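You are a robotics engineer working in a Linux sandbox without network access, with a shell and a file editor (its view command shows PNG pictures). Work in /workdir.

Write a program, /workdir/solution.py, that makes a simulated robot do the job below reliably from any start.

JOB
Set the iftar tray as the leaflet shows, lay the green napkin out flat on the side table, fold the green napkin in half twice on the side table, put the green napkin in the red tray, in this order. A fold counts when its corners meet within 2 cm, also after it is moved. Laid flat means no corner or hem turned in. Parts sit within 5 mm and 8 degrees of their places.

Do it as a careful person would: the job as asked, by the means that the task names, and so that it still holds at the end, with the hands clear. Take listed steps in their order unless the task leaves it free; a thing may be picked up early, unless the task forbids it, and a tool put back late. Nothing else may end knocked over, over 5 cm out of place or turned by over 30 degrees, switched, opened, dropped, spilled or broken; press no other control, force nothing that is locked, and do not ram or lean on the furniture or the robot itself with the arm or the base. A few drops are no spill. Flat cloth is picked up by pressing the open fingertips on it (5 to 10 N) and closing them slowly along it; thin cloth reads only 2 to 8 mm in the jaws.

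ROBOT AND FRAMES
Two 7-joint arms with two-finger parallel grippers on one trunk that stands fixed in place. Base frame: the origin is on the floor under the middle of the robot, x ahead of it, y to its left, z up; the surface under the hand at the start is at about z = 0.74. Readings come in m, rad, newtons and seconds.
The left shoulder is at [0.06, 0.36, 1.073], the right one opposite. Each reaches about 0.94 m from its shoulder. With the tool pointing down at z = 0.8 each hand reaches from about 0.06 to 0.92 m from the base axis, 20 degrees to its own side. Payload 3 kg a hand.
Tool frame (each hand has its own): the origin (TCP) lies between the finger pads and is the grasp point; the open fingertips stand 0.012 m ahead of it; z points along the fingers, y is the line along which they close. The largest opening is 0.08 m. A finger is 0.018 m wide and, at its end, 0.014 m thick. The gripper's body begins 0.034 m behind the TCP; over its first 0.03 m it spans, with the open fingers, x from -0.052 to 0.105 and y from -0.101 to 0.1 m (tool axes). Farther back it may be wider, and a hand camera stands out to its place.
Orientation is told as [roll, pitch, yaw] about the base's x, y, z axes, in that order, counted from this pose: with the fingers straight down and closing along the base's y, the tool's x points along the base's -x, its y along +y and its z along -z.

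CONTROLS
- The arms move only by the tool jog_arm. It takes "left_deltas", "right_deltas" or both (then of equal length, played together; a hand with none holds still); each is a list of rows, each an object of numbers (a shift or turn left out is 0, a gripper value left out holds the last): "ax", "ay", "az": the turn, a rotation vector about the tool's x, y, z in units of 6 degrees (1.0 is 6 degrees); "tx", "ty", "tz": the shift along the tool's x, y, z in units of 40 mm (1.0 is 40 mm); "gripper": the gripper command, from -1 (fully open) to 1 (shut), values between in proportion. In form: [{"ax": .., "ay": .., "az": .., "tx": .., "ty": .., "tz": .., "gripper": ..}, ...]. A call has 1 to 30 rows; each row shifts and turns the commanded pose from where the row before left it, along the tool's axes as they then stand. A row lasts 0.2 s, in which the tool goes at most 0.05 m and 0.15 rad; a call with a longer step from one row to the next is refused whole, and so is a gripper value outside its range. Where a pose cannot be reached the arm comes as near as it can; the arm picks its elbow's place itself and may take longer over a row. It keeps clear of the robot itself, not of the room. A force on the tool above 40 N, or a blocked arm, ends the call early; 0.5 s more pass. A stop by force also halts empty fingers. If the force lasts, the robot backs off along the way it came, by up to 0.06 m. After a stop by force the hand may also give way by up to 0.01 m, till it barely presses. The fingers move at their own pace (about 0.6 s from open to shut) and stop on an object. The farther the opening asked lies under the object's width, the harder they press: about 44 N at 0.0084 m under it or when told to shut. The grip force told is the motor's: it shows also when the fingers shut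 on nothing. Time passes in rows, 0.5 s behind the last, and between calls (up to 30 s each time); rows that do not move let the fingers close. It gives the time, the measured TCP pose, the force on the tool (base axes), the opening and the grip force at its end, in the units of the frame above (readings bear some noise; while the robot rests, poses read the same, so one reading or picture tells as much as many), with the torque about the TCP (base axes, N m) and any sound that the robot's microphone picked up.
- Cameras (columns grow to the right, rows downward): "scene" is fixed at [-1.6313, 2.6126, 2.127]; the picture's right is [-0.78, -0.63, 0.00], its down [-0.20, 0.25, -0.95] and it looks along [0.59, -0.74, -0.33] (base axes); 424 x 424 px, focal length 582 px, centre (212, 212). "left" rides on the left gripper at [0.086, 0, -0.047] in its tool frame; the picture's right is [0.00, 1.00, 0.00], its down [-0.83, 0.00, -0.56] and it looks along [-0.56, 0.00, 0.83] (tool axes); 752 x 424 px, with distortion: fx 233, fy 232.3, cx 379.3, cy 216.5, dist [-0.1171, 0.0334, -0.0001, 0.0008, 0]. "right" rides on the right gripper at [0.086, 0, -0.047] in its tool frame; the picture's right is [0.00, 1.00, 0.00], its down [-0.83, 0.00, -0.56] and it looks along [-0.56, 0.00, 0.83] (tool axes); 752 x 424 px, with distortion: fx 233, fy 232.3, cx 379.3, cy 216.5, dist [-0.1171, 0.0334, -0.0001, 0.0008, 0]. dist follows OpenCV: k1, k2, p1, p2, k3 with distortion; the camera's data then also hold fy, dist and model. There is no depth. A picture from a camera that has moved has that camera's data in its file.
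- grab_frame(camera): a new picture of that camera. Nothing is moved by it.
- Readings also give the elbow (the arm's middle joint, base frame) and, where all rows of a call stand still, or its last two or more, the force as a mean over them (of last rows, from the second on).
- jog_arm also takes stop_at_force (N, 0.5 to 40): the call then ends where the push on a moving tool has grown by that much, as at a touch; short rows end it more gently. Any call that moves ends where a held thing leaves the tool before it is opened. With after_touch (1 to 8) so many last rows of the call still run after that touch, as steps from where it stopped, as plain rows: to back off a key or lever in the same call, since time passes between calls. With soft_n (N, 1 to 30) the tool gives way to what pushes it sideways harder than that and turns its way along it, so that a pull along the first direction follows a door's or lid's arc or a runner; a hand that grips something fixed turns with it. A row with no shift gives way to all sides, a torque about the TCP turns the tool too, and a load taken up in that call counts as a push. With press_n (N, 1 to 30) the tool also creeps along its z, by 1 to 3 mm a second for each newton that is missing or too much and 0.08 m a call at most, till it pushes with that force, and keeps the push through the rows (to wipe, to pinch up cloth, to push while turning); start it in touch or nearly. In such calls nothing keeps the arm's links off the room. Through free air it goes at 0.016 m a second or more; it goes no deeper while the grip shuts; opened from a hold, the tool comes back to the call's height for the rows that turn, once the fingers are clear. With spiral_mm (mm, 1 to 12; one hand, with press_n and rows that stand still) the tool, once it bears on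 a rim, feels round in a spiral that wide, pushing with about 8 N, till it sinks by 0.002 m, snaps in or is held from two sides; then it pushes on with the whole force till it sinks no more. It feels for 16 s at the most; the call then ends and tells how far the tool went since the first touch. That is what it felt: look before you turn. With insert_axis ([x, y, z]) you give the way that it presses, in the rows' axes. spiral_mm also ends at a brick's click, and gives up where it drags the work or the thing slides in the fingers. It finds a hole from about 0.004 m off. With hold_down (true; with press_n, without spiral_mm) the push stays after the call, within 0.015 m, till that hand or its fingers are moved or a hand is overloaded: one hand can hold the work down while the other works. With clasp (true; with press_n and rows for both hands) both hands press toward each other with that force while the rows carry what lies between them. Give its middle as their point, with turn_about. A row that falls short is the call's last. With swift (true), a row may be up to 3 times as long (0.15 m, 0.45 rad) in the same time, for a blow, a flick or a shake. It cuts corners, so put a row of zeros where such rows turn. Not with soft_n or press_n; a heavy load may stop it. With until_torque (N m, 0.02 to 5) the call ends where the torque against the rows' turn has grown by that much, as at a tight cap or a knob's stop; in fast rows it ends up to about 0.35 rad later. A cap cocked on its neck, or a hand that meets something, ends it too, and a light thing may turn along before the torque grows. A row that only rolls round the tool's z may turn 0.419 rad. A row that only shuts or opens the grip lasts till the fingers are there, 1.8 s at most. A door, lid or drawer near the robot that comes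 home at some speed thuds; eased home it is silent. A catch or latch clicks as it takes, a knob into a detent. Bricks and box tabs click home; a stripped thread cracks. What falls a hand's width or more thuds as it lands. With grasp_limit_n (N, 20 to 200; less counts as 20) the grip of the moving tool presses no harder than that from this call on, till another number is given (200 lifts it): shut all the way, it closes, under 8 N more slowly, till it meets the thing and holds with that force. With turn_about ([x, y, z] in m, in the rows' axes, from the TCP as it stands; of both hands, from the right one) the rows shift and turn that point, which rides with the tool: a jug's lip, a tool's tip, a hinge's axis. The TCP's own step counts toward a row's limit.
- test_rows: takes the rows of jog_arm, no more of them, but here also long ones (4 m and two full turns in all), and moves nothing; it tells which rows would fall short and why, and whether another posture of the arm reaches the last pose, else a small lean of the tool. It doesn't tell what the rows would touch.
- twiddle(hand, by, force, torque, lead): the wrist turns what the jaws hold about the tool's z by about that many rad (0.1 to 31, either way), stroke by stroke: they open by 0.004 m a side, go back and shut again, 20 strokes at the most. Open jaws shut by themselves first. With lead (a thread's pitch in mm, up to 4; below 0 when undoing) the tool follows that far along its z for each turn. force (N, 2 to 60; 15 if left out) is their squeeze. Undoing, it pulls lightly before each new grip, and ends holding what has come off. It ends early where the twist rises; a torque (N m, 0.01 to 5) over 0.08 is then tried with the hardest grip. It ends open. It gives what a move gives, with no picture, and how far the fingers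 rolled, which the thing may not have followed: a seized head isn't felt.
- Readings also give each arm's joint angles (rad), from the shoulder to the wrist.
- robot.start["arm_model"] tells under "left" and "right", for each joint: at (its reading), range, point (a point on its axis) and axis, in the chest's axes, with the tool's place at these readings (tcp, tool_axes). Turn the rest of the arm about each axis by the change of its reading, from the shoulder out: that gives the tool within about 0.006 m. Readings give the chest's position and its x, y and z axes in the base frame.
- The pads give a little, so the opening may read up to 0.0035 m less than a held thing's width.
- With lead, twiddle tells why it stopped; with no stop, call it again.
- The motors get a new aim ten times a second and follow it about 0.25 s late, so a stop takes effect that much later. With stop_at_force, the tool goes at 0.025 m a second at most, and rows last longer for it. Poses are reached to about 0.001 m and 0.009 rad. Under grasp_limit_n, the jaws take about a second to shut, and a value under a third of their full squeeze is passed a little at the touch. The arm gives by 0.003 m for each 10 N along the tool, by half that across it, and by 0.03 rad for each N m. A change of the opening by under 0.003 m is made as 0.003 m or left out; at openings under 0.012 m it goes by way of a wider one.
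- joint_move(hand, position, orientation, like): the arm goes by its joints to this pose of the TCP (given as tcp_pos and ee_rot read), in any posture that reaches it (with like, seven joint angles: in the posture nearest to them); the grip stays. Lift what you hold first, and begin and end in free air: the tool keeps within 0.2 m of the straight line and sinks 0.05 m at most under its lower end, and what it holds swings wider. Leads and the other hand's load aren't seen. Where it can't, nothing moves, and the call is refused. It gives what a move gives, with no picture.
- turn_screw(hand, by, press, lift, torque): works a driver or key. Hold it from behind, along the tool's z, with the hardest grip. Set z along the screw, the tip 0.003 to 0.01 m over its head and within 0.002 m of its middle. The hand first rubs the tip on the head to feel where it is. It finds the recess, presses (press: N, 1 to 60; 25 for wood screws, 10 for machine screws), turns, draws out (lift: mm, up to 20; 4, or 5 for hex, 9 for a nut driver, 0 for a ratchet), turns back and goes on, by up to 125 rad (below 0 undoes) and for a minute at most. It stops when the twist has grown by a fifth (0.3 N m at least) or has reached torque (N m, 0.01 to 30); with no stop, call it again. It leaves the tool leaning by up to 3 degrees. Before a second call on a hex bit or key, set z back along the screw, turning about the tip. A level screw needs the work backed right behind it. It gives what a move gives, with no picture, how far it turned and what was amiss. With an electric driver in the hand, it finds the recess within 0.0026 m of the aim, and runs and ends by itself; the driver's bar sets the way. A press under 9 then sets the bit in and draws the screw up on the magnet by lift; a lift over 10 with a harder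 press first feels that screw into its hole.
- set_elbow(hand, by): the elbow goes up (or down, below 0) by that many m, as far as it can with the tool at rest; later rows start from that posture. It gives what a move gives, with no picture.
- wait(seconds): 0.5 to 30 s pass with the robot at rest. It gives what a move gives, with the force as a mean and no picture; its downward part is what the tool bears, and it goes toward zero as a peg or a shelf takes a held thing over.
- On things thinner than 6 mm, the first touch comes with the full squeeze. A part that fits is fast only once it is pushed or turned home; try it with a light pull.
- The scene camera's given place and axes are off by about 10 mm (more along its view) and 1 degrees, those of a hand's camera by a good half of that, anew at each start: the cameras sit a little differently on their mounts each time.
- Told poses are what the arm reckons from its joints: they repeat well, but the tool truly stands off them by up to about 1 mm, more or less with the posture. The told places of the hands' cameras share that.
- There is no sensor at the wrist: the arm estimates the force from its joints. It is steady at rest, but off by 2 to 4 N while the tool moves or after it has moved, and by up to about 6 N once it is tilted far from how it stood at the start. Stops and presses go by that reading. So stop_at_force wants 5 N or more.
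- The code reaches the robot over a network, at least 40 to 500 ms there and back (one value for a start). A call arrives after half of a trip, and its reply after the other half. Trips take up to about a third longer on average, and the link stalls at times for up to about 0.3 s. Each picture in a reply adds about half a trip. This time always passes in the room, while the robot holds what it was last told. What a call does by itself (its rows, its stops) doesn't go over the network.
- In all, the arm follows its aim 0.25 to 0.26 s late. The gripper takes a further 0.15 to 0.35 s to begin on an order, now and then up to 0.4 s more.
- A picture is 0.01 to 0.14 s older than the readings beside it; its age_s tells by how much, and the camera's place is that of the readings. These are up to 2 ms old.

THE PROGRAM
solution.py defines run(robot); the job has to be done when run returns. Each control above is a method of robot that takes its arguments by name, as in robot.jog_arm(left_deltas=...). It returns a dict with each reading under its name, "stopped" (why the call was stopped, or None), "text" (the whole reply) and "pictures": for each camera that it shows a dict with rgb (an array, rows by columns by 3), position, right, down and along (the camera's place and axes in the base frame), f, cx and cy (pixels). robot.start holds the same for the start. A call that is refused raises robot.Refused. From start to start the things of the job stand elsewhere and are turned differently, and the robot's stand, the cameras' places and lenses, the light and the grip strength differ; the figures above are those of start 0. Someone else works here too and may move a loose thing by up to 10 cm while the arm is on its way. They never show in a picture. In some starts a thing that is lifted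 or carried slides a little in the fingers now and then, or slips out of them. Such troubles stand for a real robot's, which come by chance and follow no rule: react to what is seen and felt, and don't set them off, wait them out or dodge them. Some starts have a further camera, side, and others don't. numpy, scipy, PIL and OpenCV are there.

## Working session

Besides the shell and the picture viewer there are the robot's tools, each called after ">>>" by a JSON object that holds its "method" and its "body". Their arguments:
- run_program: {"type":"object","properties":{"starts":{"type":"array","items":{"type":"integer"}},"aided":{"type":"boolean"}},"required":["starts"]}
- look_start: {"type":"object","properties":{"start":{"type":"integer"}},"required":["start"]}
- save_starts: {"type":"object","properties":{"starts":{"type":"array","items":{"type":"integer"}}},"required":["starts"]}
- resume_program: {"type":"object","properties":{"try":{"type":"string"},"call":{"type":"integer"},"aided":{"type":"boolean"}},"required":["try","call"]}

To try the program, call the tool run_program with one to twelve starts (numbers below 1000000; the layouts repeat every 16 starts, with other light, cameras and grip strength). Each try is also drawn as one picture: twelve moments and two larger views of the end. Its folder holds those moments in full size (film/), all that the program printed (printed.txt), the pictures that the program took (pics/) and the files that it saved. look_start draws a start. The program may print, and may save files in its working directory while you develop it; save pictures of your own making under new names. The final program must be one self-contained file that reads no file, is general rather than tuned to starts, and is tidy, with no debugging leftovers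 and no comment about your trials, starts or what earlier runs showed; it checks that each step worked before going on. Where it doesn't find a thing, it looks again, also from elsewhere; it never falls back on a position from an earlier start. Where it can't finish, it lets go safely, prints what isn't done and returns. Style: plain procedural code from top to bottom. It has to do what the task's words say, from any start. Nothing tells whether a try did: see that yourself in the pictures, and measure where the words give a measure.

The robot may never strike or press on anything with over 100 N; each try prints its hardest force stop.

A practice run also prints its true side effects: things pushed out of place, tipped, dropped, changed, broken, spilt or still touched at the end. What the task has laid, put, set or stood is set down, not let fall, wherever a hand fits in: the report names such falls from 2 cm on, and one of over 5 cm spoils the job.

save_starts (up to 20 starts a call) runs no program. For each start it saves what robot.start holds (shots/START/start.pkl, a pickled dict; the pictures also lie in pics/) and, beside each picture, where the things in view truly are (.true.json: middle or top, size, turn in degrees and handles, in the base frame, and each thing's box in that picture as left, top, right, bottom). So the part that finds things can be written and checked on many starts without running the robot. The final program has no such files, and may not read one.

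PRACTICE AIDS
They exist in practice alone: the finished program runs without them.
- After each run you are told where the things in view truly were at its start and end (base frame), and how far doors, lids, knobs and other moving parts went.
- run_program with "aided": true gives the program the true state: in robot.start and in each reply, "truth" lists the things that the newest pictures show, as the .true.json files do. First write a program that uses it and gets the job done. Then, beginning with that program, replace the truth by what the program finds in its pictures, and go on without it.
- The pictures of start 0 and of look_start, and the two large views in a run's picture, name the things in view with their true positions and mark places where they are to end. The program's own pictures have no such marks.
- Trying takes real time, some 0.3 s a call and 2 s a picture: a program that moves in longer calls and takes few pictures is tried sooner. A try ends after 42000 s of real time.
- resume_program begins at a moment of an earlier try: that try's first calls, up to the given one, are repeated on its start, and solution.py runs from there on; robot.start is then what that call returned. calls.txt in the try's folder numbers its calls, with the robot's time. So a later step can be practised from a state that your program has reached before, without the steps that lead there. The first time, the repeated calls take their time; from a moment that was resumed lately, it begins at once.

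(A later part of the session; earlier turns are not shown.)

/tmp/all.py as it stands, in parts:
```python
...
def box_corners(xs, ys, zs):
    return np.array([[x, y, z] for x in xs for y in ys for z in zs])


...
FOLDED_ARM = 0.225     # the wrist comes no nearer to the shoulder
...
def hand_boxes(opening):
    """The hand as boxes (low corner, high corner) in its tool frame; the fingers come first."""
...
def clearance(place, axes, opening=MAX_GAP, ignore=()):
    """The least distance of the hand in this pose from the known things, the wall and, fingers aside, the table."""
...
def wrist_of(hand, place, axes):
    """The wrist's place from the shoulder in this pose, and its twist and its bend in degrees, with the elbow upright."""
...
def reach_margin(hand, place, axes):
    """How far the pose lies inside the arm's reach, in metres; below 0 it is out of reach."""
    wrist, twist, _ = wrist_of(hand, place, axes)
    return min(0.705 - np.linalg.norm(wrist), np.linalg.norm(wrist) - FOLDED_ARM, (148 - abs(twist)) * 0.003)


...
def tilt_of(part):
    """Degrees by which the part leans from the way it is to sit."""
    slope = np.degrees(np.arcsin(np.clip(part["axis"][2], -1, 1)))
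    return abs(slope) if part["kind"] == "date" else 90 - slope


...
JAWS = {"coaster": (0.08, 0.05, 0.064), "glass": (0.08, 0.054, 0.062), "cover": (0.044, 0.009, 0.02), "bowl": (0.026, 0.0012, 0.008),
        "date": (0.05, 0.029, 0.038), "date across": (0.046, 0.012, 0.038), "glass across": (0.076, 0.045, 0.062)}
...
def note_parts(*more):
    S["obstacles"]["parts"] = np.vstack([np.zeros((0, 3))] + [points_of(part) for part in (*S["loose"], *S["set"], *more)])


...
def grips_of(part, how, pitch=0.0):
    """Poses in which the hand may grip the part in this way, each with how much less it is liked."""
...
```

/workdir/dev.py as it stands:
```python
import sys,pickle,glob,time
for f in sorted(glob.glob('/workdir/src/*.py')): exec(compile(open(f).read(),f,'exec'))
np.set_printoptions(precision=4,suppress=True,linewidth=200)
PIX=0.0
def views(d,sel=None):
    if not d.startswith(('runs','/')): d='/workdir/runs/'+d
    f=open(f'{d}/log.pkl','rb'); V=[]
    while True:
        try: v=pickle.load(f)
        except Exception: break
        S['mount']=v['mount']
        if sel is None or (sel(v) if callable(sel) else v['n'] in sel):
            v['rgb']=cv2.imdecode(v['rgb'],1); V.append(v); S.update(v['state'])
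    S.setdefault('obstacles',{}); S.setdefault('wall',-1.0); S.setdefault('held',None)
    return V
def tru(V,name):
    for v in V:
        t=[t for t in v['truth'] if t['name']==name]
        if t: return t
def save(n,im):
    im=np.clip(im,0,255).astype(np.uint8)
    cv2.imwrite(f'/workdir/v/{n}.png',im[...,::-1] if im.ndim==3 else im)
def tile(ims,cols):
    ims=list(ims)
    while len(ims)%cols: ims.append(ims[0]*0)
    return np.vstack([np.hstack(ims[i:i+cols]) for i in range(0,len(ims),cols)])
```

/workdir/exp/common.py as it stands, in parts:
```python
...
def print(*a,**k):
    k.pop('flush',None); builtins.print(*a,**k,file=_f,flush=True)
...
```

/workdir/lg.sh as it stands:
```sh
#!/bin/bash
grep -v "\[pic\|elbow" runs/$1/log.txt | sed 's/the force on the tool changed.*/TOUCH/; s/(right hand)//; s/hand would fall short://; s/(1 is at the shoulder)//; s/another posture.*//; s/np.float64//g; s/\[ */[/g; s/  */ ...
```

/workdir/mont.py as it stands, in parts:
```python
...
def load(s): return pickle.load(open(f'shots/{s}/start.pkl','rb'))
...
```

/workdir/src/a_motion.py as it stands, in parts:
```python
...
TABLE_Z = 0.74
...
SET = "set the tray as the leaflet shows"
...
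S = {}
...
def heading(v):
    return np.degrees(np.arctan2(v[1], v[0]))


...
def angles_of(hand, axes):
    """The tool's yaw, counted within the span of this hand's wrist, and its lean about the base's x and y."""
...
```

>>> {"method": "run_program", "body": {"starts": [48,50,51,53,54,56,57,58,59,60,62,68], "aided": true}}

```text
start 48: the program ran to its end; ended at 743 s after 574 calls; force stops 0; side effects: none; picture: runs/086_start48/film.png
truly, at the start (base frame, m): red tray middle [0.552, -0.247, 0.748], turned -87.0 degrees; steel coaster middle [0.555, -0.552, 0.758], turned -90.0 degrees; tea glass middle [0.762, -0.505, 0.766], turned -89.0 degrees; glass cover middle [0.661, -0.447, 0.766], turned -91.0 degrees; date bowl middle [0.495, -0.474, 0.762], turned -90.0 degrees; date middle [0.35, -0.45, 0.749], turned 60.0 degrees; date middle [0.393, -0.556, 0.759], turned -13.0 degrees; date middle [0.491, -0.623, 0.749], turned 180.0 degrees; green napkin middle [0.619, 0.002, 0.754], its own corners [[0.577, -0.013, 0.741], [0.538, 0.052, 0.742], [0.603, 0.085, 0.746], [0.677, -0.109, 0.741]], 32% lying open; side table top [0.725, -0.265, 0.74], turned -90.0 degrees; red tray top [0.498, -0.249, 0.744], turned -87.0 degrees; wooden board middle [0.53, -0.51, 0.745], turned -90.0 degrees
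truly, at the end (base frame, m): red tray middle [0.552, -0.247, 0.748], turned -87.0 degrees; steel coaster middle [0.652, -0.293, 0.752], turned -30.0 degrees; tea glass middle [0.651, -0.293, 0.792], turned -67.0 degrees; glass cover middle [0.651, -0.293, 0.846], turned -73.0 degrees; date bowl middle [0.647, -0.197, 0.756], turned -16.0 degrees; date middle [0.646, -0.178, 0.757], turned -177.0 degrees; date middle [0.649, -0.217, 0.757], turned 3.0 degrees; date middle [0.646, -0.198, 0.757], turned -177.0 degrees; green napkin middle [0.527, 0.168, 0.745], its own corners [[0.591, 0.299, 0.741], [0.445, 0.322, 0.764], [0.451, 0.05, 0.742], [0.663, 0.007, 0.741]], 68% lying open; side table top [0.725, -0.265, 0.74], turned -90.0 degrees; red tray top [0.498, -0.249, 0.744], turned -87.0 degrees; wooden board middle [0.53, -0.51, 0.745], turned -90.0 degrees

start 50: the program ran to its end; ended at 602 s after 451 calls; force stops 0; side effects: none; picture: runs/086_start50/film.png
truly, at the start (base frame, m): red tray middle [0.491, -0.283, 0.748], turned 102.0 degrees; steel coaster middle [0.521, -0.588, 0.758], turned -90.0 degrees; tea glass middle [0.643, -0.659, 0.784], turned -54.0 degrees; glass cover middle [0.606, -0.502, 0.766], turned -90.0 degrees; date bowl middle [0.461, -0.51, 0.762], turned -90.0 degrees; date middle [0.361, -0.479, 0.759], turned -97.0 degrees; date middle [0.315, -0.603, 0.749], turned 70.0 degrees; date middle [0.44, -0.61, 0.759], turned -28.0 degrees; green napkin middle [0.574, -0.048, 0.755], its own corners [[0.54, -0.073, 0.741], [0.521, -0.008, 0.787], [0.532, 0.018, 0.747], [0.651, -0.141, 0.741]], 30% lying open; side table top [0.675, -0.315, 0.74], turned -90.0 degrees; red tray top [0.544, -0.272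, 0.744], turned 102.0 degrees; wooden board middle [0.496, -0.546, 0.745], turned -90.0 degrees; iftar tray leaflet middle [0.812, -0.317, 0.873], turned -97.0 degrees
truly, at the end (base frame, m): red tray middle [0.491, -0.283, 0.748], turned 102.0 degrees; steel coaster middle [0.384, -0.254, 0.752], turned -34.0 degrees; tea glass middle [0.383, -0.254, 0.792], turned -8.0 degrees; glass cover middle [0.382, -0.254, 0.846], turned -60.0 degrees; date bowl middle [0.404, -0.349, 0.756], turned -30.0 degrees; date middle [0.401, -0.329, 0.757], turned 9.0 degrees; date middle [0.41, -0.368, 0.757], turned -168.0 degrees; date middle [0.404, -0.35, 0.757], turned 10.0 degrees; green napkin middle [0.581, 0.119, 0.753], its own corners [[0.654, 0.204, 0.751], [0.386, 0.105, 0.751], [0.597, 0.194, 0.748], [0.712, 0.133, 0.741]], 39% lying open; side table top [0.675, -0.315, 0.74], turned -90.0 degrees; red tray top [0.544, -0.272, 0.744], turned 102.0 degrees; wooden board middle [0.496, -0.546, 0.745], turned -90.0 degrees

start 51: the program ran to its end; ended at 554 s after 441 calls; force stops 0; side effects: none; picture: runs/086_start51/film.png
truly, at the start (base frame, m): red tray middle [0.422, -0.032, 0.748], turned 81.0 degrees; steel coaster middle [0.473, -0.321, 0.758], turned -86.0 degrees; tea glass middle [0.585, -0.429, 0.784], turned 171.0 degrees; glass cover middle [0.567, -0.225, 0.766], turned -114.0 degrees; date bowl middle [0.366, -0.252, 0.762], turned -86.0 degrees; date middle [0.482, -0.234, 0.759], turned -19.0 degrees; green napkin middle [0.476, 0.158, 0.759], its own corners [[0.447, 0.129, 0.741], [0.393, 0.172, 0.756], [0.443, 0.205, 0.754], [0.563, 0.099, 0.743]], 27% lying open; side table top [0.625, -0.065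, 0.74], turned -90.0 degrees; red tray top [0.476, -0.041, 0.744], turned 81.0 degrees; iftar tray leaflet middle [0.801, -0.1, 0.873], turned -79.0 degrees; wooden board middle [0.446, -0.281, 0.745], turned -86.0 degrees
truly, at the end (base frame, m): red tray middle [0.422, -0.032, 0.748], turned 81.0 degrees; steel coaster middle [0.334, 0.034, 0.752], turned -11.0 degrees; tea glass middle [0.334, 0.034, 0.792], turned -114.0 degrees; glass cover middle [0.334, 0.033, 0.846], turned -69.0 degrees; date bowl middle [0.32, -0.063, 0.756], turned -54.0 degrees; date middle [0.322, -0.044, 0.757], turned -10.0 degrees; date middle [0.321, -0.064, 0.757], turned -8.0 degrees; date middle [0.316, -0.083, 0.757], turned -9.0 degrees; green napkin middle [0.546, 0.361, 0.753], its own corners [[0.605, 0.439, 0.741], [0.36, 0.333, 0.774], [0.584, 0.406, 0.742], [0.643, 0.375, 0.743]], 37% lying open; side table top [0.625, -0.065, 0.74], turned -90.0 degrees; red tray top [0.476, -0.041, 0.744], turned 81.0 degrees; wooden board middle [0.446, -0.281, 0.745], turned -86.0 degrees

start 53: the program ran to its end; ended at 848 s after 562 calls; force stops 0; side effects: none; picture: runs/086_start53/film.png
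truly, at the start (base frame, m): red tray middle [0.45, -0.042, 0.748], turned -88.0 degrees; steel coaster middle [0.444, -0.369, 0.758], turned -22.0 degrees; tea glass middle [0.675, -0.387, 0.784], turned 54.0 degrees; glass cover middle [0.561, -0.3, 0.766], turned -125.0 degrees; date bowl middle [0.389, -0.271, 0.762], turned -88.0 degrees; date middle [0.371, -0.348, 0.759], turned -80.0 degrees; date middle [0.274, -0.237, 0.759], turned 17.0 degrees; date middle [0.29, -0.389, 0.759], turned -37.0 degrees; green napkin middle [0.5, 0.237, 0.756], its own corners [[0.465, 0.217, 0.741], [0.434, 0.24, 0.756], [0.456, 0.281, 0.754], [0.594, 0.204, 0.741]], 28% lying open; side table top [0.625, -0.065, 0.74], turned -90.0 degrees; red tray top [0.395, -0.045, 0.744], turned -88.0 degrees; iftar tray leaflet middle [0.779, -0.093, 0.873], turned -102.0 degrees; wooden board middle [0.425, -0.305, 0.745], turned -88.0 degrees
truly, at the end (base frame, m): red tray middle [0.45, -0.042, 0.748], turned -88.0 degrees; steel coaster middle [0.55, -0.089, 0.752], turned -38.0 degrees; tea glass middle [0.549, -0.09, 0.792], turned 84.0 degrees; glass cover middle [0.548, -0.09, 0.846], turned -110.0 degrees; date bowl middle [0.544, 0.008, 0.756], turned -29.0 degrees; date middle [0.543, 0.007, 0.757], turned 180.0 degrees; date middle [0.544, -0.012, 0.757], turned -177.0 degrees; date middle [0.543, 0.028, 0.757], turned -173.0 degrees; green napkin middle [0.48, 0.361, 0.743], its own corners [[0.586, 0.355, 0.743], [0.647, 0.239, 0.741], [0.343, 0.215, 0.741], [0.319, 0.433, 0.745]], 76% lying open; side table top [0.625, -0.065, 0.74], turned -90.0 degrees; red tray top [0.395, -0.045, 0.744], turned -88.0 degrees; wooden board middle [0.425, -0.306, 0.745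], turned -88.0 degrees

start 54: the program ran to its end; ended at 523 s after 311 calls; force stops 0; side effects: none; picture: runs/086_start54/film.png
truly, at the start (base frame, m): red tray middle [0.49, -0.126, 0.748], turned 171.0 degrees; steel coaster middle [0.455, -0.452, 0.758], turned -90.0 degrees; tea glass middle [0.549, -0.493, 0.794], turned 101.0 degrees; glass cover middle [0.557, -0.357, 0.766], turned -63.0 degrees; date bowl middle [0.284, -0.314, 0.76], turned 87.0 degrees; date middle [0.379, -0.453, 0.759], turned -9.0 degrees; date middle [0.36, -0.513, 0.749], turned -130.0 degrees; green napkin middle [0.407, 0.13, 0.757], its own corners [[0.372, 0.108, 0.741], [0.372, 0.176, 0.786], [0.378, 0.209, 0.741], [0.488, 0.058, 0.741]], 29% lying open; side table top [0.625, -0.165, 0.74], turned -90.0 degrees; red tray top [0.498, -0.071, 0.744], turned 171.0 degrees; iftar tray leaflet middle [0.794, -0.206, 0.873], turned -84.0 degrees; wooden board middle [0.43, -0.41, 0.745], turned -90.0 degrees
truly, at the end (base frame, m): red tray middle [0.49, -0.126, 0.748], turned 171.0 degrees; steel coaster middle [0.423, -0.216, 0.752], turned -61.0 degrees; tea glass middle [0.424, -0.216, 0.792], turned 131.0 degrees; glass cover middle [0.425, -0.216, 0.846], turned -48.0 degrees; date bowl middle [0.52, -0.228, 0.756], turned 148.0 degrees; date middle [0.52, -0.227, 0.757], turned -95.0 degrees; date middle [0.36, -0.513, 0.749], turned -130.0 degrees; date middle [0.284, -0.423, 0.759], turned 14.0 degrees; green napkin middle [0.407, 0.13, 0.757], its own corners [[0.372, 0.108, 0.741], [0.372, 0.176, 0.786], [0.378, 0.209, 0.741], [0.488, 0.058, 0.741]], 29% lying open; side table top [0.625, -0.165, 0.74], turned -90.0 degrees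; red tray top [0.498, -0.071, 0.744], turned 171.0 degrees; wooden board middle [0.43, -0.41, 0.745], turned -90.0 degrees

start 56: the program ran to its end; ended at 787 s after 450 calls; force stops 0; side effects: none; picture: runs/086_start56/film.png
truly, at the start (base frame, m): red tray middle [0.537, -0.228, 0.748], turned 118.0 degrees; steel coaster middle [0.549, -0.602, 0.756], turned 141.0 degrees; tea glass middle [0.761, -0.572, 0.767], turned -96.0 degrees; glass cover middle [0.635, -0.462, 0.766], turned -88.0 degrees; date bowl middle [0.533, -0.478, 0.762], turned 122.0 degrees; date middle [0.435, -0.446, 0.759], turned 55.0 degrees; date middle [0.349, -0.554, 0.749], turned 52.0 degrees; date middle [0.444, -0.562, 0.759], turned 6.0 degrees; green napkin middle [0.525, -0.003, 0.755], its own corners [[0.494, -0.027, 0.741], [0.475, 0.029, 0.78], [0.474, 0.06, 0.745], [0.62, -0.059, 0.759]], 29% lying open; side table top [0.725, -0.265, 0.74], turned -90.0 degrees; red tray top [0.586, -0.202, 0.744], turned 118.0 degrees; wooden board middle [0.526, -0.51, 0.745], turned -88.0 degrees; iftar tray leaflet middle [0.901, -0.309, 0.873], turned -94.0 degrees
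truly, at the end (base frame, m): red tray middle [0.537, -0.228, 0.748], turned 118.0 degrees; steel coaster middle [0.428, -0.229, 0.752], turned 140.0 degrees; tea glass middle [0.428, -0.228, 0.792], turned -56.0 degrees; glass cover middle [0.428, -0.227, 0.846], turned -58.0 degrees; date bowl middle [0.474, -0.315, 0.756], turned -177.0 degrees; date middle [0.464, -0.298, 0.757], turned -151.0 degrees; date middle [0.482, -0.333, 0.757], turned -154.0 degrees; date middle [0.474, -0.316, 0.757], turned 27.0 degrees; green napkin middle [0.594, -0.212, 0.747], its own corners [[0.621, -0.122, 0.745], [0.628, -0.121, 0.745], [0.624, -0.108, 0.746], [0.624, -0.11, 0.745]], 27% lying open; side table top [0.725, -0.265, 0.74], turned -90.0 degrees; red tray top [0.586, -0.202, 0.744], turned 118.0 degrees; wooden board middle [0.526, -0.51, 0.745], turned -88.0 degrees

start 57: the program ran to its end; ended at 182 s after 156 calls; force stops 0; side effects: none; picture: runs/086_start57/film.png
truly, at the start (base frame, m): red tray middle [0.464, 0.047, 0.748], turned -85.0 degrees; steel coaster middle [0.437, -0.306, 0.755], turned 102.0 degrees; tea glass middle [0.65, -0.343, 0.767], turned 63.0 degrees; glass cover middle [0.593, -0.177, 0.763], turned 58.0 degrees; date bowl middle [0.325, -0.202, 0.762], turned 91.0 degrees; date middle [0.484, -0.164, 0.759], turned -14.0 degrees; date middle [0.285, -0.126, 0.759], turned 85.0 degrees; date middle [0.296, -0.326, 0.749], turned -22.0 degrees; green napkin middle [0.424, 0.277, 0.756], its own corners [[0.399, 0.246, 0.741], [0.338, 0.263, 0.75], [0.368, 0.312, 0.744], [0.532, 0.223, 0.741]], 30% lying open; side table top [0.625, 0.035, 0.74], turned -90.0 degrees; red tray top [0.409,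 0.043, 0.744], turned -85.0 degrees; wooden board middle [0.43, -0.21, 0.745], turned -90.0 degrees; iftar tray leaflet middle [0.795, -0.025, 0.873], turned -88.0 degrees
truly, at the end (base frame, m): red tray middle [0.464, 0.047, 0.748], turned -85.0 degrees; steel coaster middle [0.437, -0.305, 0.755], turned 101.0 degrees; tea glass middle [0.65, -0.343, 0.767], turned 63.0 degrees; glass cover middle [0.593, -0.177, 0.763], turned 58.0 degrees; date bowl middle [0.325, -0.202, 0.762], turned 91.0 degrees; date middle [0.484, -0.164, 0.759], turned -14.0 degrees; date middle [0.285, -0.126, 0.759], turned 85.0 degrees; date middle [0.296, -0.326, 0.749], turned -22.0 degrees; green napkin middle [0.424, 0.277, 0.756], its own corners [[0.399, 0.246, 0.741], [0.338, 0.263, 0.75], [0.368, 0.312, 0.744], [0.532, 0.223, 0.741]], 30% lying open; side table top [0.625, 0.035, 0.74], turned -90.0 degrees; red tray top [0.409, 0.043, 0.744], turned -85.0 degrees; wooden board middle [0.43, -0.21, 0.745], turned -90.0 degrees

start 58: the program ran to its end; ended at 1125 s after 685 calls; force stops 0; side effects: none; picture: runs/086_start58/film.png
truly, at the start (base frame, m): red tray middle [0.423, -0.036, 0.748], turned -91.0 degrees; steel coaster middle [0.408, -0.377, 0.758], turned -175.0 degrees; tea glass middle [0.661, -0.382, 0.766], turned -92.0 degrees; glass cover middle [0.599, -0.25, 0.762], turned 20.0 degrees; date bowl middle [0.398, -0.269, 0.762], turned -92.0 degrees; green napkin middle [0.501, 0.245, 0.754], its own corners [[0.468, 0.23, 0.741], [0.425, 0.294, 0.745], [0.479, 0.314, 0.747], [0.551, 0.131, 0.741]], 32% lying open; side table top [0.625, -0.065, 0.74], turned -90.0 degrees; red tray top [0.368, -0.035, 0.744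], turned -91.0 degrees; iftar tray leaflet middle [0.806, -0.076, 0.873], turned -82.0 degrees; wooden board middle [0.432, -0.306, 0.745], turned -92.0 degrees
truly, at the end (base frame, m): red tray middle [0.423, -0.036, 0.748], turned -91.0 degrees; steel coaster middle [0.52, -0.089, 0.752], turned -175.0 degrees; tea glass middle [0.521, -0.089, 0.792], turned 48.0 degrees; glass cover middle [0.521, -0.088, 0.846], turned 34.0 degrees; date bowl middle [0.52, 0.009, 0.756], turned -33.0 degrees; date middle [0.519, 0.029, 0.757], turned -1.0 degrees; date middle [0.52, 0.008, 0.757], turned 179.0 degrees; date middle [0.521, -0.012, 0.757], turned -5.0 degrees; green napkin middle [0.368, -0.037, 0.748], its own corners [[0.435, 0.029, 0.745], [0.445, 0.038, 0.745], [0.445, 0.036, 0.746], [0.447, 0.019, 0.745]], 26% lying open; side table top [0.625, -0.065, 0.74], turned -90.0 degrees; red tray top [0.368, -0.035, 0.744], turned -91.0 degrees; wooden board middle [0.432, -0.306, 0.745], turned -92.0 degrees

start 59: the program ran to its end; ended at 434 s after 358 calls; force stops 0; side effects: none; picture: runs/086_start59/film.png
truly, at the start (base frame, m): red tray middle [0.449, -0.175, 0.748], turned -76.0 degrees; steel coaster middle [0.458, -0.521, 0.758], turned 47.0 degrees; tea glass middle [0.664, -0.572, 0.767], turned -109.0 degrees; glass cover middle [0.54, -0.416, 0.766], turned -90.0 degrees; date bowl middle [0.395, -0.424, 0.762], turned -90.0 degrees; date middle [0.318, -0.574, 0.749], turned 21.0 degrees; date middle [0.468, -0.438, 0.759], turned -91.0 degrees; date middle [0.37, -0.563, 0.749], turned -49.0 degrees; green napkin middle [0.503, 0.018, 0.756], its own corners [[0.466, -0.006, 0.741], [0.437, 0.068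, 0.748], [0.461, 0.075, 0.761], [0.6, -0.071, 0.746]], 33% lying open; side table top [0.625, -0.215, 0.74], turned -90.0 degrees; red tray top [0.395, -0.189, 0.744], turned -76.0 degrees; wooden board middle [0.43, -0.46, 0.745], turned -90.0 degrees; iftar tray leaflet middle [0.788, -0.217, 0.873], turned -87.0 degrees
truly, at the end (base frame, m): red tray middle [0.449, -0.175, 0.748], turned -76.0 degrees; steel coaster middle [0.556, -0.204, 0.752], turned 47.0 degrees; tea glass middle [0.556, -0.205, 0.792], turned 58.0 degrees; glass cover middle [0.556, -0.206, 0.846], turned -75.0 degrees; date bowl middle [0.53, -0.107, 0.756], turned -14.0 degrees; date middle [0.318, -0.574, 0.749], turned 21.0 degrees; date middle [0.529, -0.108, 0.757], turned 16.0 degrees; date middle [0.37, -0.563, 0.749], turned -49.0 degrees; green napkin middle [0.503, 0.018, 0.756], its own corners [[0.466, -0.006, 0.741], [0.437, 0.068, 0.748], [0.461, 0.075, 0.761], [0.6, -0.071, 0.747]], 33% lying open; side table top [0.625, -0.215, 0.74], turned -90.0 degrees; red tray top [0.395, -0.189, 0.744], turned -76.0 degrees; wooden board middle [0.43, -0.46, 0.745], turned -90.0 degrees

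start 60: the program ran to its end; ended at 872 s after 579 calls; force stops 0; side effects: none; picture: runs/086_start60/film.png
truly, at the start (base frame, m): red tray middle [0.42, -0.087, 0.748], turned -101.0 degrees; steel coaster middle [0.424, -0.436, 0.758], turned 74.0 degrees; tea glass middle [0.56, -0.418, 0.794], turned -53.0 degrees; glass cover middle [0.555, -0.305, 0.766], turned 87.0 degrees; date bowl middle [0.405, -0.322, 0.762], turned -94.0 degrees; date middle [0.483, -0.323, 0.759], turned -158.0 degrees; date middle [0.296, -0.291, 0.759], turned 99.0 degrees; date middle [0.364, -0.406, 0.759], turned -115.0 degrees; green napkin middle [0.439, 0.159, 0.754], its own corners [[0.402, 0.135, 0.741], [0.35, 0.181, 0.753], [0.462, 0.316, 0.741], [0.506, 0.059, 0.741]], 38% lying open; side table top [0.625, -0.115, 0.74], turned -90.0 degrees; red tray top [0.366, -0.076, 0.744], turned -101.0 degrees; iftar tray leaflet middle [0.79, -0.139, 0.873], turned -80.0 degrees; wooden board middle [0.438, -0.361, 0.745], turned -94.0 degrees
truly, at the end (base frame, m): red tray middle [0.42, -0.087, 0.748], turned -101.0 degrees; steel coaster middle [0.505, -0.157, 0.752], turned 29.0 degrees; tea glass middle [0.505, -0.156, 0.792], turned -23.0 degrees; glass cover middle [0.505, -0.157, 0.846], turned 103.0 degrees; date bowl middle [0.523, -0.06, 0.756], turned -34.0 degrees; date middle [0.521, -0.061, 0.757], turned 173.0 degrees; date middle [0.527, -0.041, 0.757], turned 169.0 degrees; date middle [0.519, -0.081, 0.757], turned 169.0 degrees; green napkin middle [0.362, -0.077, 0.747], its own corners [[0.44, -0.009, 0.747], [0.445, -0.023, 0.745], [0.441, -0.012, 0.745], [0.44, -0.007, 0.745]], 26% lying open; side table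 top [0.625, -0.115, 0.74], turned -90.0 degrees; red tray top [0.366, -0.076, 0.744], turned -101.0 degrees; wooden board middle [0.438, -0.361, 0.745], turned -94.0 degrees

start 62: the program ran to its end; ended at 908 s after 648 calls; force stops 0; side effects: none; picture: runs/086_start62/film.png
truly, at the start (base frame, m): red tray middle [0.447, -0.119, 0.748], turned 80.0 degrees; steel coaster middle [0.418, -0.474, 0.758], turned 15.0 degrees; tea glass middle [0.58, -0.568, 0.767], turned -167.0 degrees; glass cover middle [0.542, -0.32, 0.766], turned -70.0 degrees; date bowl middle [0.443, -0.34, 0.762], turned -87.0 degrees; date middle [0.339, -0.339, 0.759], turned -17.0 degrees; date middle [0.344, -0.387, 0.759], turned 45.0 degrees; date middle [0.283, -0.368, 0.759], turned -149.0 degrees; green napkin middle [0.475, 0.08, 0.754], its own corners [[0.442, 0.048, 0.741], [0.401, 0.113, 0.741], [0.484, 0.233, 0.741], [0.555, -0.013, 0.741]], 37% lying open; side table top [0.625, -0.165, 0.74], turned -90.0 degrees; red tray top [0.501, -0.129, 0.744], turned 80.0 degrees; iftar tray leaflet middle [0.763, -0.214, 0.873], turned -88.0 degrees; wooden board middle [0.429, -0.397, 0.745], turned -93.0 degrees
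truly, at the end (base frame, m): red tray middle [0.447, -0.119, 0.748], turned 80.0 degrees; steel coaster middle [0.363, -0.05, 0.752], turned 43.0 degrees; tea glass middle [0.363, -0.049, 0.792], turned 119.0 degrees; glass cover middle [0.363, -0.048, 0.846], turned -25.0 degrees; date bowl middle [0.345, -0.148, 0.756], turned -26.0 degrees; date middle [0.349, -0.129, 0.757], turned -9.0 degrees; date middle [0.346, -0.149, 0.757], turned 171.0 degrees; date middle [0.342, -0.17, 0.757], turned -8.0 degrees; green napkin middle [0.526, 0.285, 0.742], its own corners [[0.389, 0.438, 0.741], [0.667, 0.425, 0.743], [0.669, 0.118, 0.741], [0.367, 0.176, 0.741]], 88% lying open; side table top [0.625, -0.165, 0.74], turned -90.0 degrees; red tray top [0.501, -0.129, 0.744], turned 80.0 degrees; wooden board middle [0.426, -0.394, 0.745], turned -93.0 degrees

start 68: the program ran to its end; ended at 639 s after 471 calls; force stops 0; side effects: none; picture: runs/086_start68/film.png
truly, at the start (base frame, m): red tray middle [0.424, -0.219, 0.748], turned -97.0 degrees; steel coaster middle [0.376, -0.582, 0.758], turned 56.0 degrees; tea glass middle [0.663, -0.561, 0.767], turned -85.0 degrees; glass cover middle [0.543, -0.46, 0.766], turned -90.0 degrees; date bowl middle [0.398, -0.469, 0.762], turned -90.0 degrees; date middle [0.294, -0.461, 0.759], turned -115.0 degrees; date middle [0.449, -0.606, 0.749], turned 149.0 degrees; date middle [0.479, -0.473, 0.759], turned 92.0 degrees; green napkin middle [0.398, 0.035, 0.757], its own corners [[0.36, 0.022, 0.741], [0.319, 0.079, 0.743], [0.37, 0.103, 0.759], [0.468, -0.062, 0.741]], 31% lying open; side table top [0.625, -0.265, 0.74], turned -90.0 degrees; red tray top [0.369, -0.213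, 0.744], turned -97.0 degrees; wooden board middle [0.433, -0.504, 0.745], turned -90.0 degrees; iftar tray leaflet middle [0.768, -0.273, 0.873], turned -100.0 degrees
truly, at the end (base frame, m): red tray middle [0.424, -0.219, 0.748], turned -97.0 degrees; steel coaster middle [0.514, -0.284, 0.752], turned 116.0 degrees; tea glass middle [0.513, -0.284, 0.792], turned 4.0 degrees; glass cover middle [0.513, -0.284, 0.846], turned -60.0 degrees; date bowl middle [0.526, -0.185, 0.756], turned -29.0 degrees; date middle [0.528, -0.166, 0.757], turned -6.0 degrees; date middle [0.524, -0.205, 0.757], turned 173.0 degrees; date middle [0.526, -0.185, 0.757], turned 173.0 degrees; green napkin middle [0.37, -0.205, 0.747], its own corners [[0.443, -0.14, 0.746], [0.453, -0.148, 0.745], [0.45, -0.138, 0.747], [0.449, -0.137, 0.746]], 26% lying open; side table top [0.625, -0.265, 0.74], turned -90.0 degrees; red tray top [0.369, -0.213, 0.744], turned -97.0 degrees; wooden board middle [0.435, -0.492, 0.745], turned -89.0 degrees
```

```bash
cd /workdir && for s in 57; do ./lg.sh 086_start$s | cut -c1-200 | tail -45; done
```

```text
room 47 [0.4636 0.0467 -84.8292] ((0.215), (0.6526470387359754)) -0.5773529612640246 [(0.21600000000000003, 0.6535000000000001)] [([0.464, 0.047, 0.748], -85.0)]
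 fit look_closer 2 glas 0.32 [0.65 -0.341 0.766] e[0 2 -1] 87/87 y4
survey cove 0.38 [0.593 -0.177 0.764] e[0 0 1] 20/19 | bowl 0.63 [0.325 -0.202 0.76 ] e[0 0 -2] 2/0 | coas 0.56 [0.437 -0.306 0.752] e[0 0 -3] 17/15 | date 0.55 [0.296 -0.327 0.748] e[0 -1 -1] 2/180 y
 fit take 1 coas 0.48 [0.437 -0.305 0.755] e[0 1 0] 16/15
 fit take 2 coas 0.51 [0.437 -0.305 0.754] e[0 1 -1] 14/15
 fingers call 74 t 85.4 113 None [0.4363 -0.3078 0.7653] [75.2 14. -1.3] F [0. -0.2 2.4] gap 0.0578 20.2
 ! 76 jog_arm stopped in row 3 : the held thing left the tool; the commanded pose is now the measured one
set_next_part broke off: a move was stopped (stopped in row 3 : the held thing left the tool; the commanded pose is now the measured one).
survey cove 0.38 [0.593 -0.177 0.764] e[0 0 1] 20/19 | bowl 0.63 [0.325 -0.202 0.76 ] e[0 0 -2] 2/0 | date 0.55 [0.296 -0.327 0.748] e[0 -1 -1] 2/180 y-1 | date 0.53 [0.284 -0.127 0.757] e[-1 -1 -2] 1
set_next_part broke off: the hand finds no room at the coaster.
survey cove 0.38 [0.593 -0.177 0.764] e[0 0 1] 20/19 | bowl 0.63 [0.325 -0.202 0.76 ] e[0 0 -2] 2/0 | date 0.55 [0.296 -0.327 0.748] e[0 -1 -1] 2/180 y-1 | date 0.53 [0.284 -0.127 0.757] e[-1 -1 -2] 1
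set_next_part broke off: the hand finds no room at the coaster.
survey cove 0.38 [0.593 -0.177 0.764] e[0 0 1] 20/19 | bowl 0.63 [0.325 -0.202 0.76 ] e[0 0 -2] 2/0 | date 0.55 [0.296 -0.327 0.748] e[0 -1 -1] 2/180 y-1 | date 0.53 [0.284 -0.127 0.757] e[-1 -1 -2] 1
set_next_part broke off: the hand finds no room at the coaster.
survey cove 0.38 [0.593 -0.177 0.764] e[0 0 1] 20/19 | bowl 0.63 [0.325 -0.202 0.76 ] e[0 0 -2] 2/0 | date 0.55 [0.296 -0.327 0.748] e[0 -1 -1] 2/180 y-1 | date 0.53 [0.284 -0.127 0.757] e[-1 -1 -2] 1
set_next_part broke off: the hand finds no room at the coaster.
survey cove 0.38 [0.593 -0.177 0.764] e[0 0 1] 20/19 | bowl 0.63 [0.325 -0.202 0.76 ] e[0 0 -2] 2/0 | date 0.55 [0.296 -0.327 0.748] e[0 -1 -1] 2/180 y-1 | date 0.53 [0.284 -0.127 0.757] e[-1 -1 -2] 1
set_next_part broke off: the hand finds no room at the coaster.
EXC Enough() [('main', 2130), ('_go', 2134), ('set_tray', 1355), ('put_back', 2126), ('limit', 2124)]
```

```bash
cd /workdir && for s in 54 59; do echo == $s; ./lg.sh 086_start$s | awk '/^SET 4/{p=1} p' | cut -c1-200 | head -60; done
```

```text
== 54
SET 4 call 204
TRUE cove [-1.9 2.1] z0.846 t0 | bowl [0.6 -1.9] z0.756 t0 | coas [0.1 2.4] z0.752 t0 | glas [-0.9 2.2] z0.792 t0
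 fit take 1 date 0.36 [0.38 -0.453 0.759] e[1 0 0] 0/0 y-8
 fit take 2 date 0.37 [0.38 -0.453 0.759] e[1 0 0] 0/0 y-5
 fingers call 211 t 334.8 401 None [0.38 -0.4542 0.7668] [75.5 7.8 -2. ] F [0.5 0.6 1. ] gap 0.032 17.0
 fit check_seat 1 bowl 0.52 [0.52 -0.227 0.757] e[0 0 1] 0/0
 fingers call 221 t 352.1 427 None [0.5254 -0.2281 0.7735] [-8.4 5.2 35.8] F [1.5 -1. 1. ] gap 0.0378 0.1
 fit look_closer 2 date 0.52 [0.521 -0.227 0.757] e[1 0 0] 0/44 y1
SET 5 call 228
TRUE cove [-1.9 2.1] z0.846 t0 | bowl [0.4 -0.9] z0.756 t0 | coas [0.1 2.4] z0.752 t0 | date [0.6 -1.9] z0.757 t44 y4 | glas [-0.9 2.2] z0.792 t0
set_next_part broke off: the hand finds no room at the date.
 joints swung [-0.3 -0.3 -0.31 2.44 -0.11 1. -1.32] [-0.68 -0.18 0.14 2.55 0.16 1.28 0.18] [0.04 0.38 1.4 ] [0.08 -0.37 1.4 ]
survey date 0.50 [0.284 -0.423 0.759] e[0 0 0] 10/0 y-3 | date 0.45 [0.361 -0.513 0.747] e[1 0 -2] 3/90 y-0
set_next_part broke off: the hand finds no room at the date.
survey date 0.50 [0.284 -0.423 0.759] e[0 0 0] 5/0 y0 | date 0.46 [0.36 -0.513 0.747] e[0 0 -2] 4/90 y-0
set_next_part broke off: the hand finds no room at the date.
survey date 0.49 [0.284 -0.423 0.759] e[0 0 0] 5/0 y0 | date 0.45 [0.36 -0.513 0.748] e[0 0 -1] 6/90 y-0
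set_next_part broke off: the hand finds no room at the date.
survey date 0.49 [0.284 -0.423 0.758] e[0 0 -1] 3/0 y-4 | date 0.46 [0.36 -0.513 0.748] e[0 0 -1] 6/90 y-0
set_next_part broke off: the hand finds no room at the date.
survey date 0.50 [0.284 -0.422 0.757] e[0 1 -2] 8/0 y1 | date 0.46 [0.36 -0.513 0.747] e[0 0 -2] 5/90 y-0
set_next_part broke off: the hand finds no room at the date.
EXC Enough() [('main', 2130), ('_go', 2134), ('set_tray', 1355), ('put_back', 2126), ('limit', 2124)]
== 59
SET 4 call 264
TRUE cove [4. -0.7] z0.846 t0 | bowl [-0.1 -1. ] z0.756 t0 | coas [2. -0.2] z0.752 t0 | glas [3. -0.4] z0.792 t0
 fit take 1 date 0.41 [0.469 -0.437 0.759] e[1 1 0] 0/0 y-3
 fit take 2 date 0.41 [0.469 -0.437 0.759] e[1 1 0] 0/0 y-2
 fingers call 271 t 319.2 432 None [0.4674 -0.4368 0.7672] [-3. -0.2 -8.1] F [-0.9 0. 0.2] gap 0.0333 17.0
 fit check_seat 1 bowl 0.43 [0.531 -0.106 0.757] e[0 1 1] 0/0
 fingers call 281 t 333.4 464 None [0.5291 -0.102 0.775 ] [104.7 -34.8 -9. ] F [-0.7 -0.6 0.8] gap 0.0364 0.2
 joints swung [-0.24 -0.3 -0.36 2.44 -0.14 1. -1.31] [1.09 0.3 -0.39 2.01 -0.48 1.19 -0.86] [0.03 0.38 1.4 ] [0.16 -0.23 1.35]
 fit look_closer 2 date 0.48 [0.529 -0.107 0.757] e[0 1 0] 0/44 y3
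SET 5 call 291
TRUE cove [4. -0.7] z0.846 t0 | bowl [-0.4 -2. ] z0.756 t0 | coas [2. -0.2] z0.752 t0 | date [0.3 -3.2] z0.757 t44 y2 | glas [3. -0.4] z0.792 t0
set_next_part broke off: the hand finds no room at the date.
 joints swung [-0.24 -0.31 -0.36 2.44 -0.14 1. -1.31] [-0.37 -0.09 -0.27 2.45 0.13 1.28 0.23] [0.03 0.38 1.4 ] [0.1 -0.4 1.39]
survey date 0.48 [0.318 -0.574 0.751] e[0 0 2] 24/180 y-0 | date 0.38 [0.37 -0.563 0.75 ] e[0 0 1] 6/90 y1
set_next_part broke off: the hand finds no room at the date.
survey date 0.48 [0.318 -0.574 0.748] e[0 0 -1] 20/180 y1 | date 0.39 [0.37 -0.563 0.749] e[0 0 0] 6/90 y1
set_next_part broke off: the hand finds no room at the date.
survey date 0.48 [0.319 -0.574 0.75 ] e[1 0 1] 24/180 y-0 | date 0.39 [0.371 -0.563 0.749] e[1 0 0] 7/90 y1
set_next_part broke off: the hand finds no room at the date.
survey date 0.47 [0.319 -0.574 0.75 ] e[1 0 1] 21/180 y-1 | date 0.38 [0.371 -0.563 0.748] e[1 0 -1] 7/90 y1
set_next_part broke off: the hand finds no room at the date.
EXC Enough() [('main', 2130), ('_go', 2134), ('set_tray', 1355), ('put_back', 2126), ('limit', 2124)]
```

```bash
cd /workdir && cat > t27.py <<'EOF'
from dev import *
def why(goal,opening):
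    wrist, twist, bend = wrist_of("right", *goal)
    tips = goal[0] + np.vstack([box_corners(*box.T) for box in hand_boxes(opening)[:2]]) @ goal[1].T
    return np.array([clearance(*goal, opening, ("held",)) - 0.004, tips[:, 2].min() - TABLE_Z - 0.001, reach_margin("right", *goal) + 0.03, np.linalg.norm(wrist[:2]) - FOLDED_ARM, 0.001 * (bend + 22)])
if __name__=='__main__':
  for f in ('086_start54/set228','086_start59/set291'):
    S.update(pickle.load(open(f'runs/{f}.pkl','rb'))); L=list(S['loose']); print(f,S['board'],S['wall'],S['table'])
    for p in L:
        S['loose']=[q for q in L if q is not p]; note_parts(); print(p['centre'],round(heading(p['axis'])),round(tilt_of(p)))
        for how in ('date','date across'):
            G=grips_of(p,how,-8); W=np.array([why(g,JAWS[how][0]) for g,_ in G])
            for i in np.argsort(-W.min(1))[:4]: print('   ',how,angles_of('right',G[i][0][1]).round(),(W[i]*1000).round())
EOF
python3 t27.py; ./lg.sh 086_start57 | grep survey | sed 's/.*coas/coas/' | cut -c1-70; grep -c "test_rows" runs/086_start5[479]/calls.txt
```

```text
086_start54/set228 [ 0.4221 -0.4264 -4.1849] -0.7746169503607621 (np.float64(0.215), np.float64(0.455383049639238))
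[ 0.2846 -0.4224  0.7594] 14 2
    date [-76.  35.   9.] [ 0. 10. 64. 12. 50.]
    date [-76.  43.  11.] [-0. 10. 91. 36. 58.]
    date [-76.  27.   7.] [  1.  11.  39. -11.  41.]
    date [104.  43.  11.] [-28.  10.  91.  36.  58.]
    date across [179.   0.  24.] [ 5. 15. 34.  9. 49.]
    date across [-1.  0. 24.] [ 5. 15. 52.  9. 49.]
    date across [-31.  12.  21.] [ 5. 15. 52.  9. 49.]
    date across [-16.   7.  23.] [ 5. 15. 54. 11. 50.]
[ 0.3599 -0.5126  0.7488] 52 1
    date [142.   0.  -0.] [-6.  4. 76. 23. 21.]
    date [-38.   0.  -0.] [-6.  4. 76. 23. 21.]
    date [-38.  -5.  -6.] [-6.  3. 57. -5.  7.]
    date [142.   5.   6.] [ -7.   3. 101.  54.  34.]
    date across [-98.  38.  -6.] [ -3.  -2. 151.  96.  52.]
    date across [-98.  38.  -6.] [ -3.   1. 147.  93.  51.]
    date across [-98.  38.  -6.] [ -3.   4. 144.  91.  51.]
    date across [-98.  24.  -4.] [ -3.   0. 116.  66.  39.]
086_start59/set291 [ 0.431  -0.4646  0.    ] -0.8266182853927705 (np.float64(0.216), np.float64(0.4033817146072295))
[ 0.3195 -0.5744  0.7492] 22 1
    date [-68.  26.  10.] [ -0.   1. 167. 124.  60.]
    date [-68.   0.  -0.] [-2.  5. 76. 24. 21.]
    date [112.   0.  -0.] [-2.  5. 76. 24. 21.]
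    date [-68.  -7.  -3.] [-2.  3. 59. -2.  9.]
    date across [82.  0. -0.] [ 7.  6. 78. 26. 22.]
    date across [-98.   0.  -0.] [ 7.  6. 78. 26. 22.]
    date across [97.  0. -0.] [ 4.  6. 79. 27. 22.]
    date across [-83.   0.  -0.] [ 4.  6. 79. 27. 22.]
[ 0.3713 -0.5623  0.7495] 123 2
    date [213.   0.  -0.] [-5.  5. -2. 58. 25.]
    date [33.  0. -0.] [ -5.   5. 108.  58.  25.]
    date [33.  4. -7.] [ -6.   4. 100.  47.  20.]
    date [ 33.   9. -13.] [-6.  3. 96. 39. 16.]
    date across [-102.   37.   -8.] [ -1.   4. 162. 129.  56.]
    date across [78. 23. -5.] [ -2.   5. 145.  98.  43.]
    date across [-102.   23.   -5.] [ -2.   5. 145.  98.  43.]
    date across [ 78. -37.   8.] [ -2.   4. 103.  33.  15.]
coas 0.56 [0.437 -0.306 0.752] e[0 0 -3] 17/15 | date 0.55 [0.296 -0.3
coas 0.55 [0.436 -0.304 0.746] e[-1 1 -9] 13/15
coas 0.55 [0.436 -0.304 0.747] e[-1 1 -8] 17/15
coas 0.55 [0.436 -0.304 0.747] e[-1 1 -8] 17/15
coas 0.55 [0.435 -0.304 0.749] e[-2 1 -6] 17/15
coas 0.54 [0.436 -0.304 0.747] e[-1 1 -8] 14/15
runs/086_start54/calls.txt:139
runs/086_start57/calls.txt:76
runs/086_start59/calls.txt:160
```

```bash
cd /workdir && cat > nl.sh <<'EOF'
#!/bin/bash
./lg.sh $1 | awk '/^SET 7|^see_napkin/{p=1} p' | grep -E "area|wing_in|rel |broke|shut_on|EXC|ELBOW|^ ! |DONE|lay_flat|fold_|put_in" | sed 's/A step with the napkin broke off/BROKE/; s/array//g; s/ call / /; s/-> None//; s/\[\.\.\] -> //; s/(\(\([0-9]\.[0-9][0-9]\)[0-9]*\))/\2/; s/{\.\.}//' | cut -c1-${2:-190}
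EOF
chmod +x nl.sh; for s in 48 50 51 53; do echo == $s; ./nl.sh 086_start$s; done
```

```text
== 48
 area 0.312 1 [0.625 -0.012 -46.736] [202. 194.] [34. 23. 31. 67.] blunt 23 flat 0 folded 0 TRUE open 0.32 top 0.788 dist [73, 75, 101, 138, 207, 212]
shut_on_cloth 328 t 401.9: left -> True
wing_in 370 t 442.8: (1.67, ([-0.0479, -0.0593, -0.245 ]), ([0.9389, 0.0332, -0.3426]))
 rel [[21, -45, -256], [-16, 0, 14], [-27, 47, -286], [4, 34, -409]]
shut_on_cloth 377 t 455.1: right -> True
lay_flat 384 t 473.0: 
 area 0.850 1 [0.511 0.113 83.66 ] [299. 298.] [21. 84. 11. 12.] blunt 26 flat 0 folded 0 TRUE open 0.84 top 0.765 dist [185, 228, 263, 302, 303, 407]
shut_on_cloth 421 t 527.2: left -> True
wing_in 462 t 567.5: (1.26, ([-0.0595, -0.0351, -0.2676]), ([0.7222, -0.6882, -0.069 ]))
 rel [[6, -68, -250], [19, 53, -410], [-46, 29, -292], [-18, -1, 12]]
BROKE: no side corner of the napkin hangs free.
 area 0.534 1 [0.597 0.179 39.924] [344. 221.] [140. 39. 56. 13.] blunt 20 flat 0 folded 0 TRUE open 0.54 top 0.777 dist [125, 143, 193, 209, 240, 355]
shut_on_cloth 510 t 652.5: left -> True
wing_in 552 t 693.1: (1.89, ([-0.0624, 0.0368, -0.2891]), ([0.8383, -0.5168, -0.1736]))
 rel [[-6, -27, -251], [-12, 5, 18], [-88, 22, -278], [68, -13, -404]]
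shut_on_cloth 560 t 712.1: right -> True
lay_flat 567 t 730.7: 
 area 0.645 1 [0.546 0.167 85.584] [295. 257.] [3. 19. 5. 72.] blunt 9 flat 0 folded 0 TRUE open 0.68 top 0.769 dist [149, 216, 272, 285, 300, 383]
EXC Enough() [('main', 2130), ('_go', 2135), ('see_to_napkin', 1967), ('spread', 2125), ('limit', 2124)]
== 50
 area 0.287 1 [0.581 -0.067 51.814] [205. 188.] [24. 37. 81. 29.] blunt 18 flat 0 folded 0 TRUE open 0.3 top 0.79 dist [48, 81, 91, 130, 191, 198]
shut_on_cloth 290 t 367.3: left -> False
BROKE: the left hand missed the corner.
 area 0.269 1 [0.531 0.133 16.484] [298. 128.] [40. 60. 29. 52.] blunt 84 flat 0 folded 0 TRUE open 0.29 top 0.797 dist [40, 106, 142, 146, 185, 273]
BROKE: no corner of the napkin hangs free.
 area 0.260 1 [0.501 0.095 40.827] [281. 125.] [38. 17. 40. 57.] blunt 63 flat 0 folded 0 TRUE open 0.27 top 0.791 dist [30, 43, 205, 218, 230, 240]
shut_on_cloth 394 t 527.1: left -> True
wing_in 435 t 566.0: (0.99, ([-0.0188, 0.0732, -0.2757]), ([-0.1515, -0.9764, -0.154 ]))
 rel [[-7, 78, -276], [-19, -5, 16], [-26, -1, -242], [59, -33, -398]]
BROKE: no side corner of the napkin hangs free.
 area 0.390 1 [0.558 0.142 -5.477] [329. 186.] [77. 113. 24. 25.] blunt 46 flat 0 folded 0 TRUE open 0.39 top 0.789 dist [57, 92, 130, 229, 285, 327]
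EXC Enough() [('main', 2130), ('_go', 2135), ('see_to_napkin', 1967), ('spread', 2125), ('limit', 2124)]
== 51
 area 0.256 1 [0.479 0.139 69.702] [205. 175.] [33. 42. 86. 15.] blunt 131 flat 0 folded 0 TRUE open 0.27 top 0.798 dist [59, 70, 77, 119, 160, 185]
BROKE: the pinch took no cloth.
 area 0.264 1 [0.481 0.153 19.983] [204. 177.] [52. 53. 12. 36.] blunt 65 flat 0 folded 0 TRUE open 0.27 top 0.795 dist [64, 72, 76, 132, 169, 204]
BROKE: the pinch took no cloth.
 area 0.267 1 [0.483 0.145 10.989] [202. 176.] [51. 52. 9. 29.] blunt 35 flat 0 folded 0 TRUE open 0.28 top 0.794 dist [65, 71, 79, 138, 173, 212]
shut_on_cloth 339 t 436.4: left -> True
wing_in 380 t 477.0: (1.47, ([-0.0441, -0.0406, -0.2862]), ([0.7791, -0.5628, -0.2763]))
 rel [[5, 64, -278], [-4, 0, 15], [-22, -6, -260], [53, -32, -411]]
shut_on_cloth 387 t 488.6: right -> False
wing_in 426 t 524.4: (1.08, ([0.0059, -0.0591, -0.2539]), ([0.8298, 0.496 , -0.2558]))
 rel [[13, 60, -278], [-3, 0, 15], [-23, 0, -262], [50, -35, -412]]
BROKE: no side corner of the napkin hangs free.
 area 0.364 1 [0.521 0.382 -0.888] [334. 176.] [80. 114. 25. 16.] blunt 47 flat 0 folded 0 TRUE open 0.37 top 0.778 dist [39, 66, 74, 237, 268, 287]
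EXC Enough() [('main', 2130), ('_go', 2135), ('see_to_napkin', 1967), ('spread', 2125), ('limit', 2124)]
== 53
 area 0.263 1 [0.508 0.23 -1.317] [199. 173.] [16. 48. 21. 49.] blunt 59 flat 0 folded 0 TRUE open 0.28 top 0.789 dist [41, 46, 65, 129, 158, 164]
shut_on_cloth 317 t 473.9: left -> True
wing_in 358 t 520.5: (1.99, ([-0.0731, 0.0509, -0.288 ]), ([0.8919, 0.2752, -0.3589]))
 rel [[-46, -38, -275], [-1, 0, 19], [6, 55, -265], [16, -41, -407]]
shut_on_cloth 366 t 542.8: right -> True
lay_flat 373 t 560.1: 
 area 0.688 1 [0.413 0.347 69.28 ] [297. 280.] [5. 91. 13. 3.] blunt 18 flat 0 folded 0 TRUE open 0.7 top 0.778 dist [131, 243, 254, 272, 304, 384]
shut_on_cloth 411 t 626.6: left -> True
wing_in 452 t 673.4: (1.20, ([-0.0726, 0.0414, -0.2869]), ([0.8439, 0.4376, -0.3103]))
 rel [[-42, -28, -274], [3, -1, 20], [-1, 31, -270], [3, -42, -409]]
BROKE: no side corner of the napkin hangs free.
 area 0.378 1 [0.511 0.357 34.418] [332. 173.] [14. 27. 93. 96.] blunt 105 flat 0 folded 0 TRUE open 0.38 top 0.778 dist [62, 107, 110, 213, 265, 301]
shut_on_cloth 501 t 756.8: left -> True
wing_in 542 t 804.0: (1.55, ([0.0016, -0.066 , -0.2806]), ([-0.8874, 0.4574, -0.057 ]))
 rel [[-15, -29, -253], [29, 25, -413], [7, -58, -276], [-7, 4, 15]]
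shut_on_cloth 549 t 820.9: right -> True
lay_flat 556 t 838.6: 
 area 0.742 1 [0.483 0.356 5.315] [304. 254.] [54. 8. 8. 3.] blunt 15 flat 0 folded 0 TRUE open 0.76 top 0.76 dist [131, 219, 278, 280, 304, 381]
EXC Enough() [('main', 2130), ('_go', 2135), ('see_to_napkin', 1967), ('spread', 2125), ('limit', 2124)]
```

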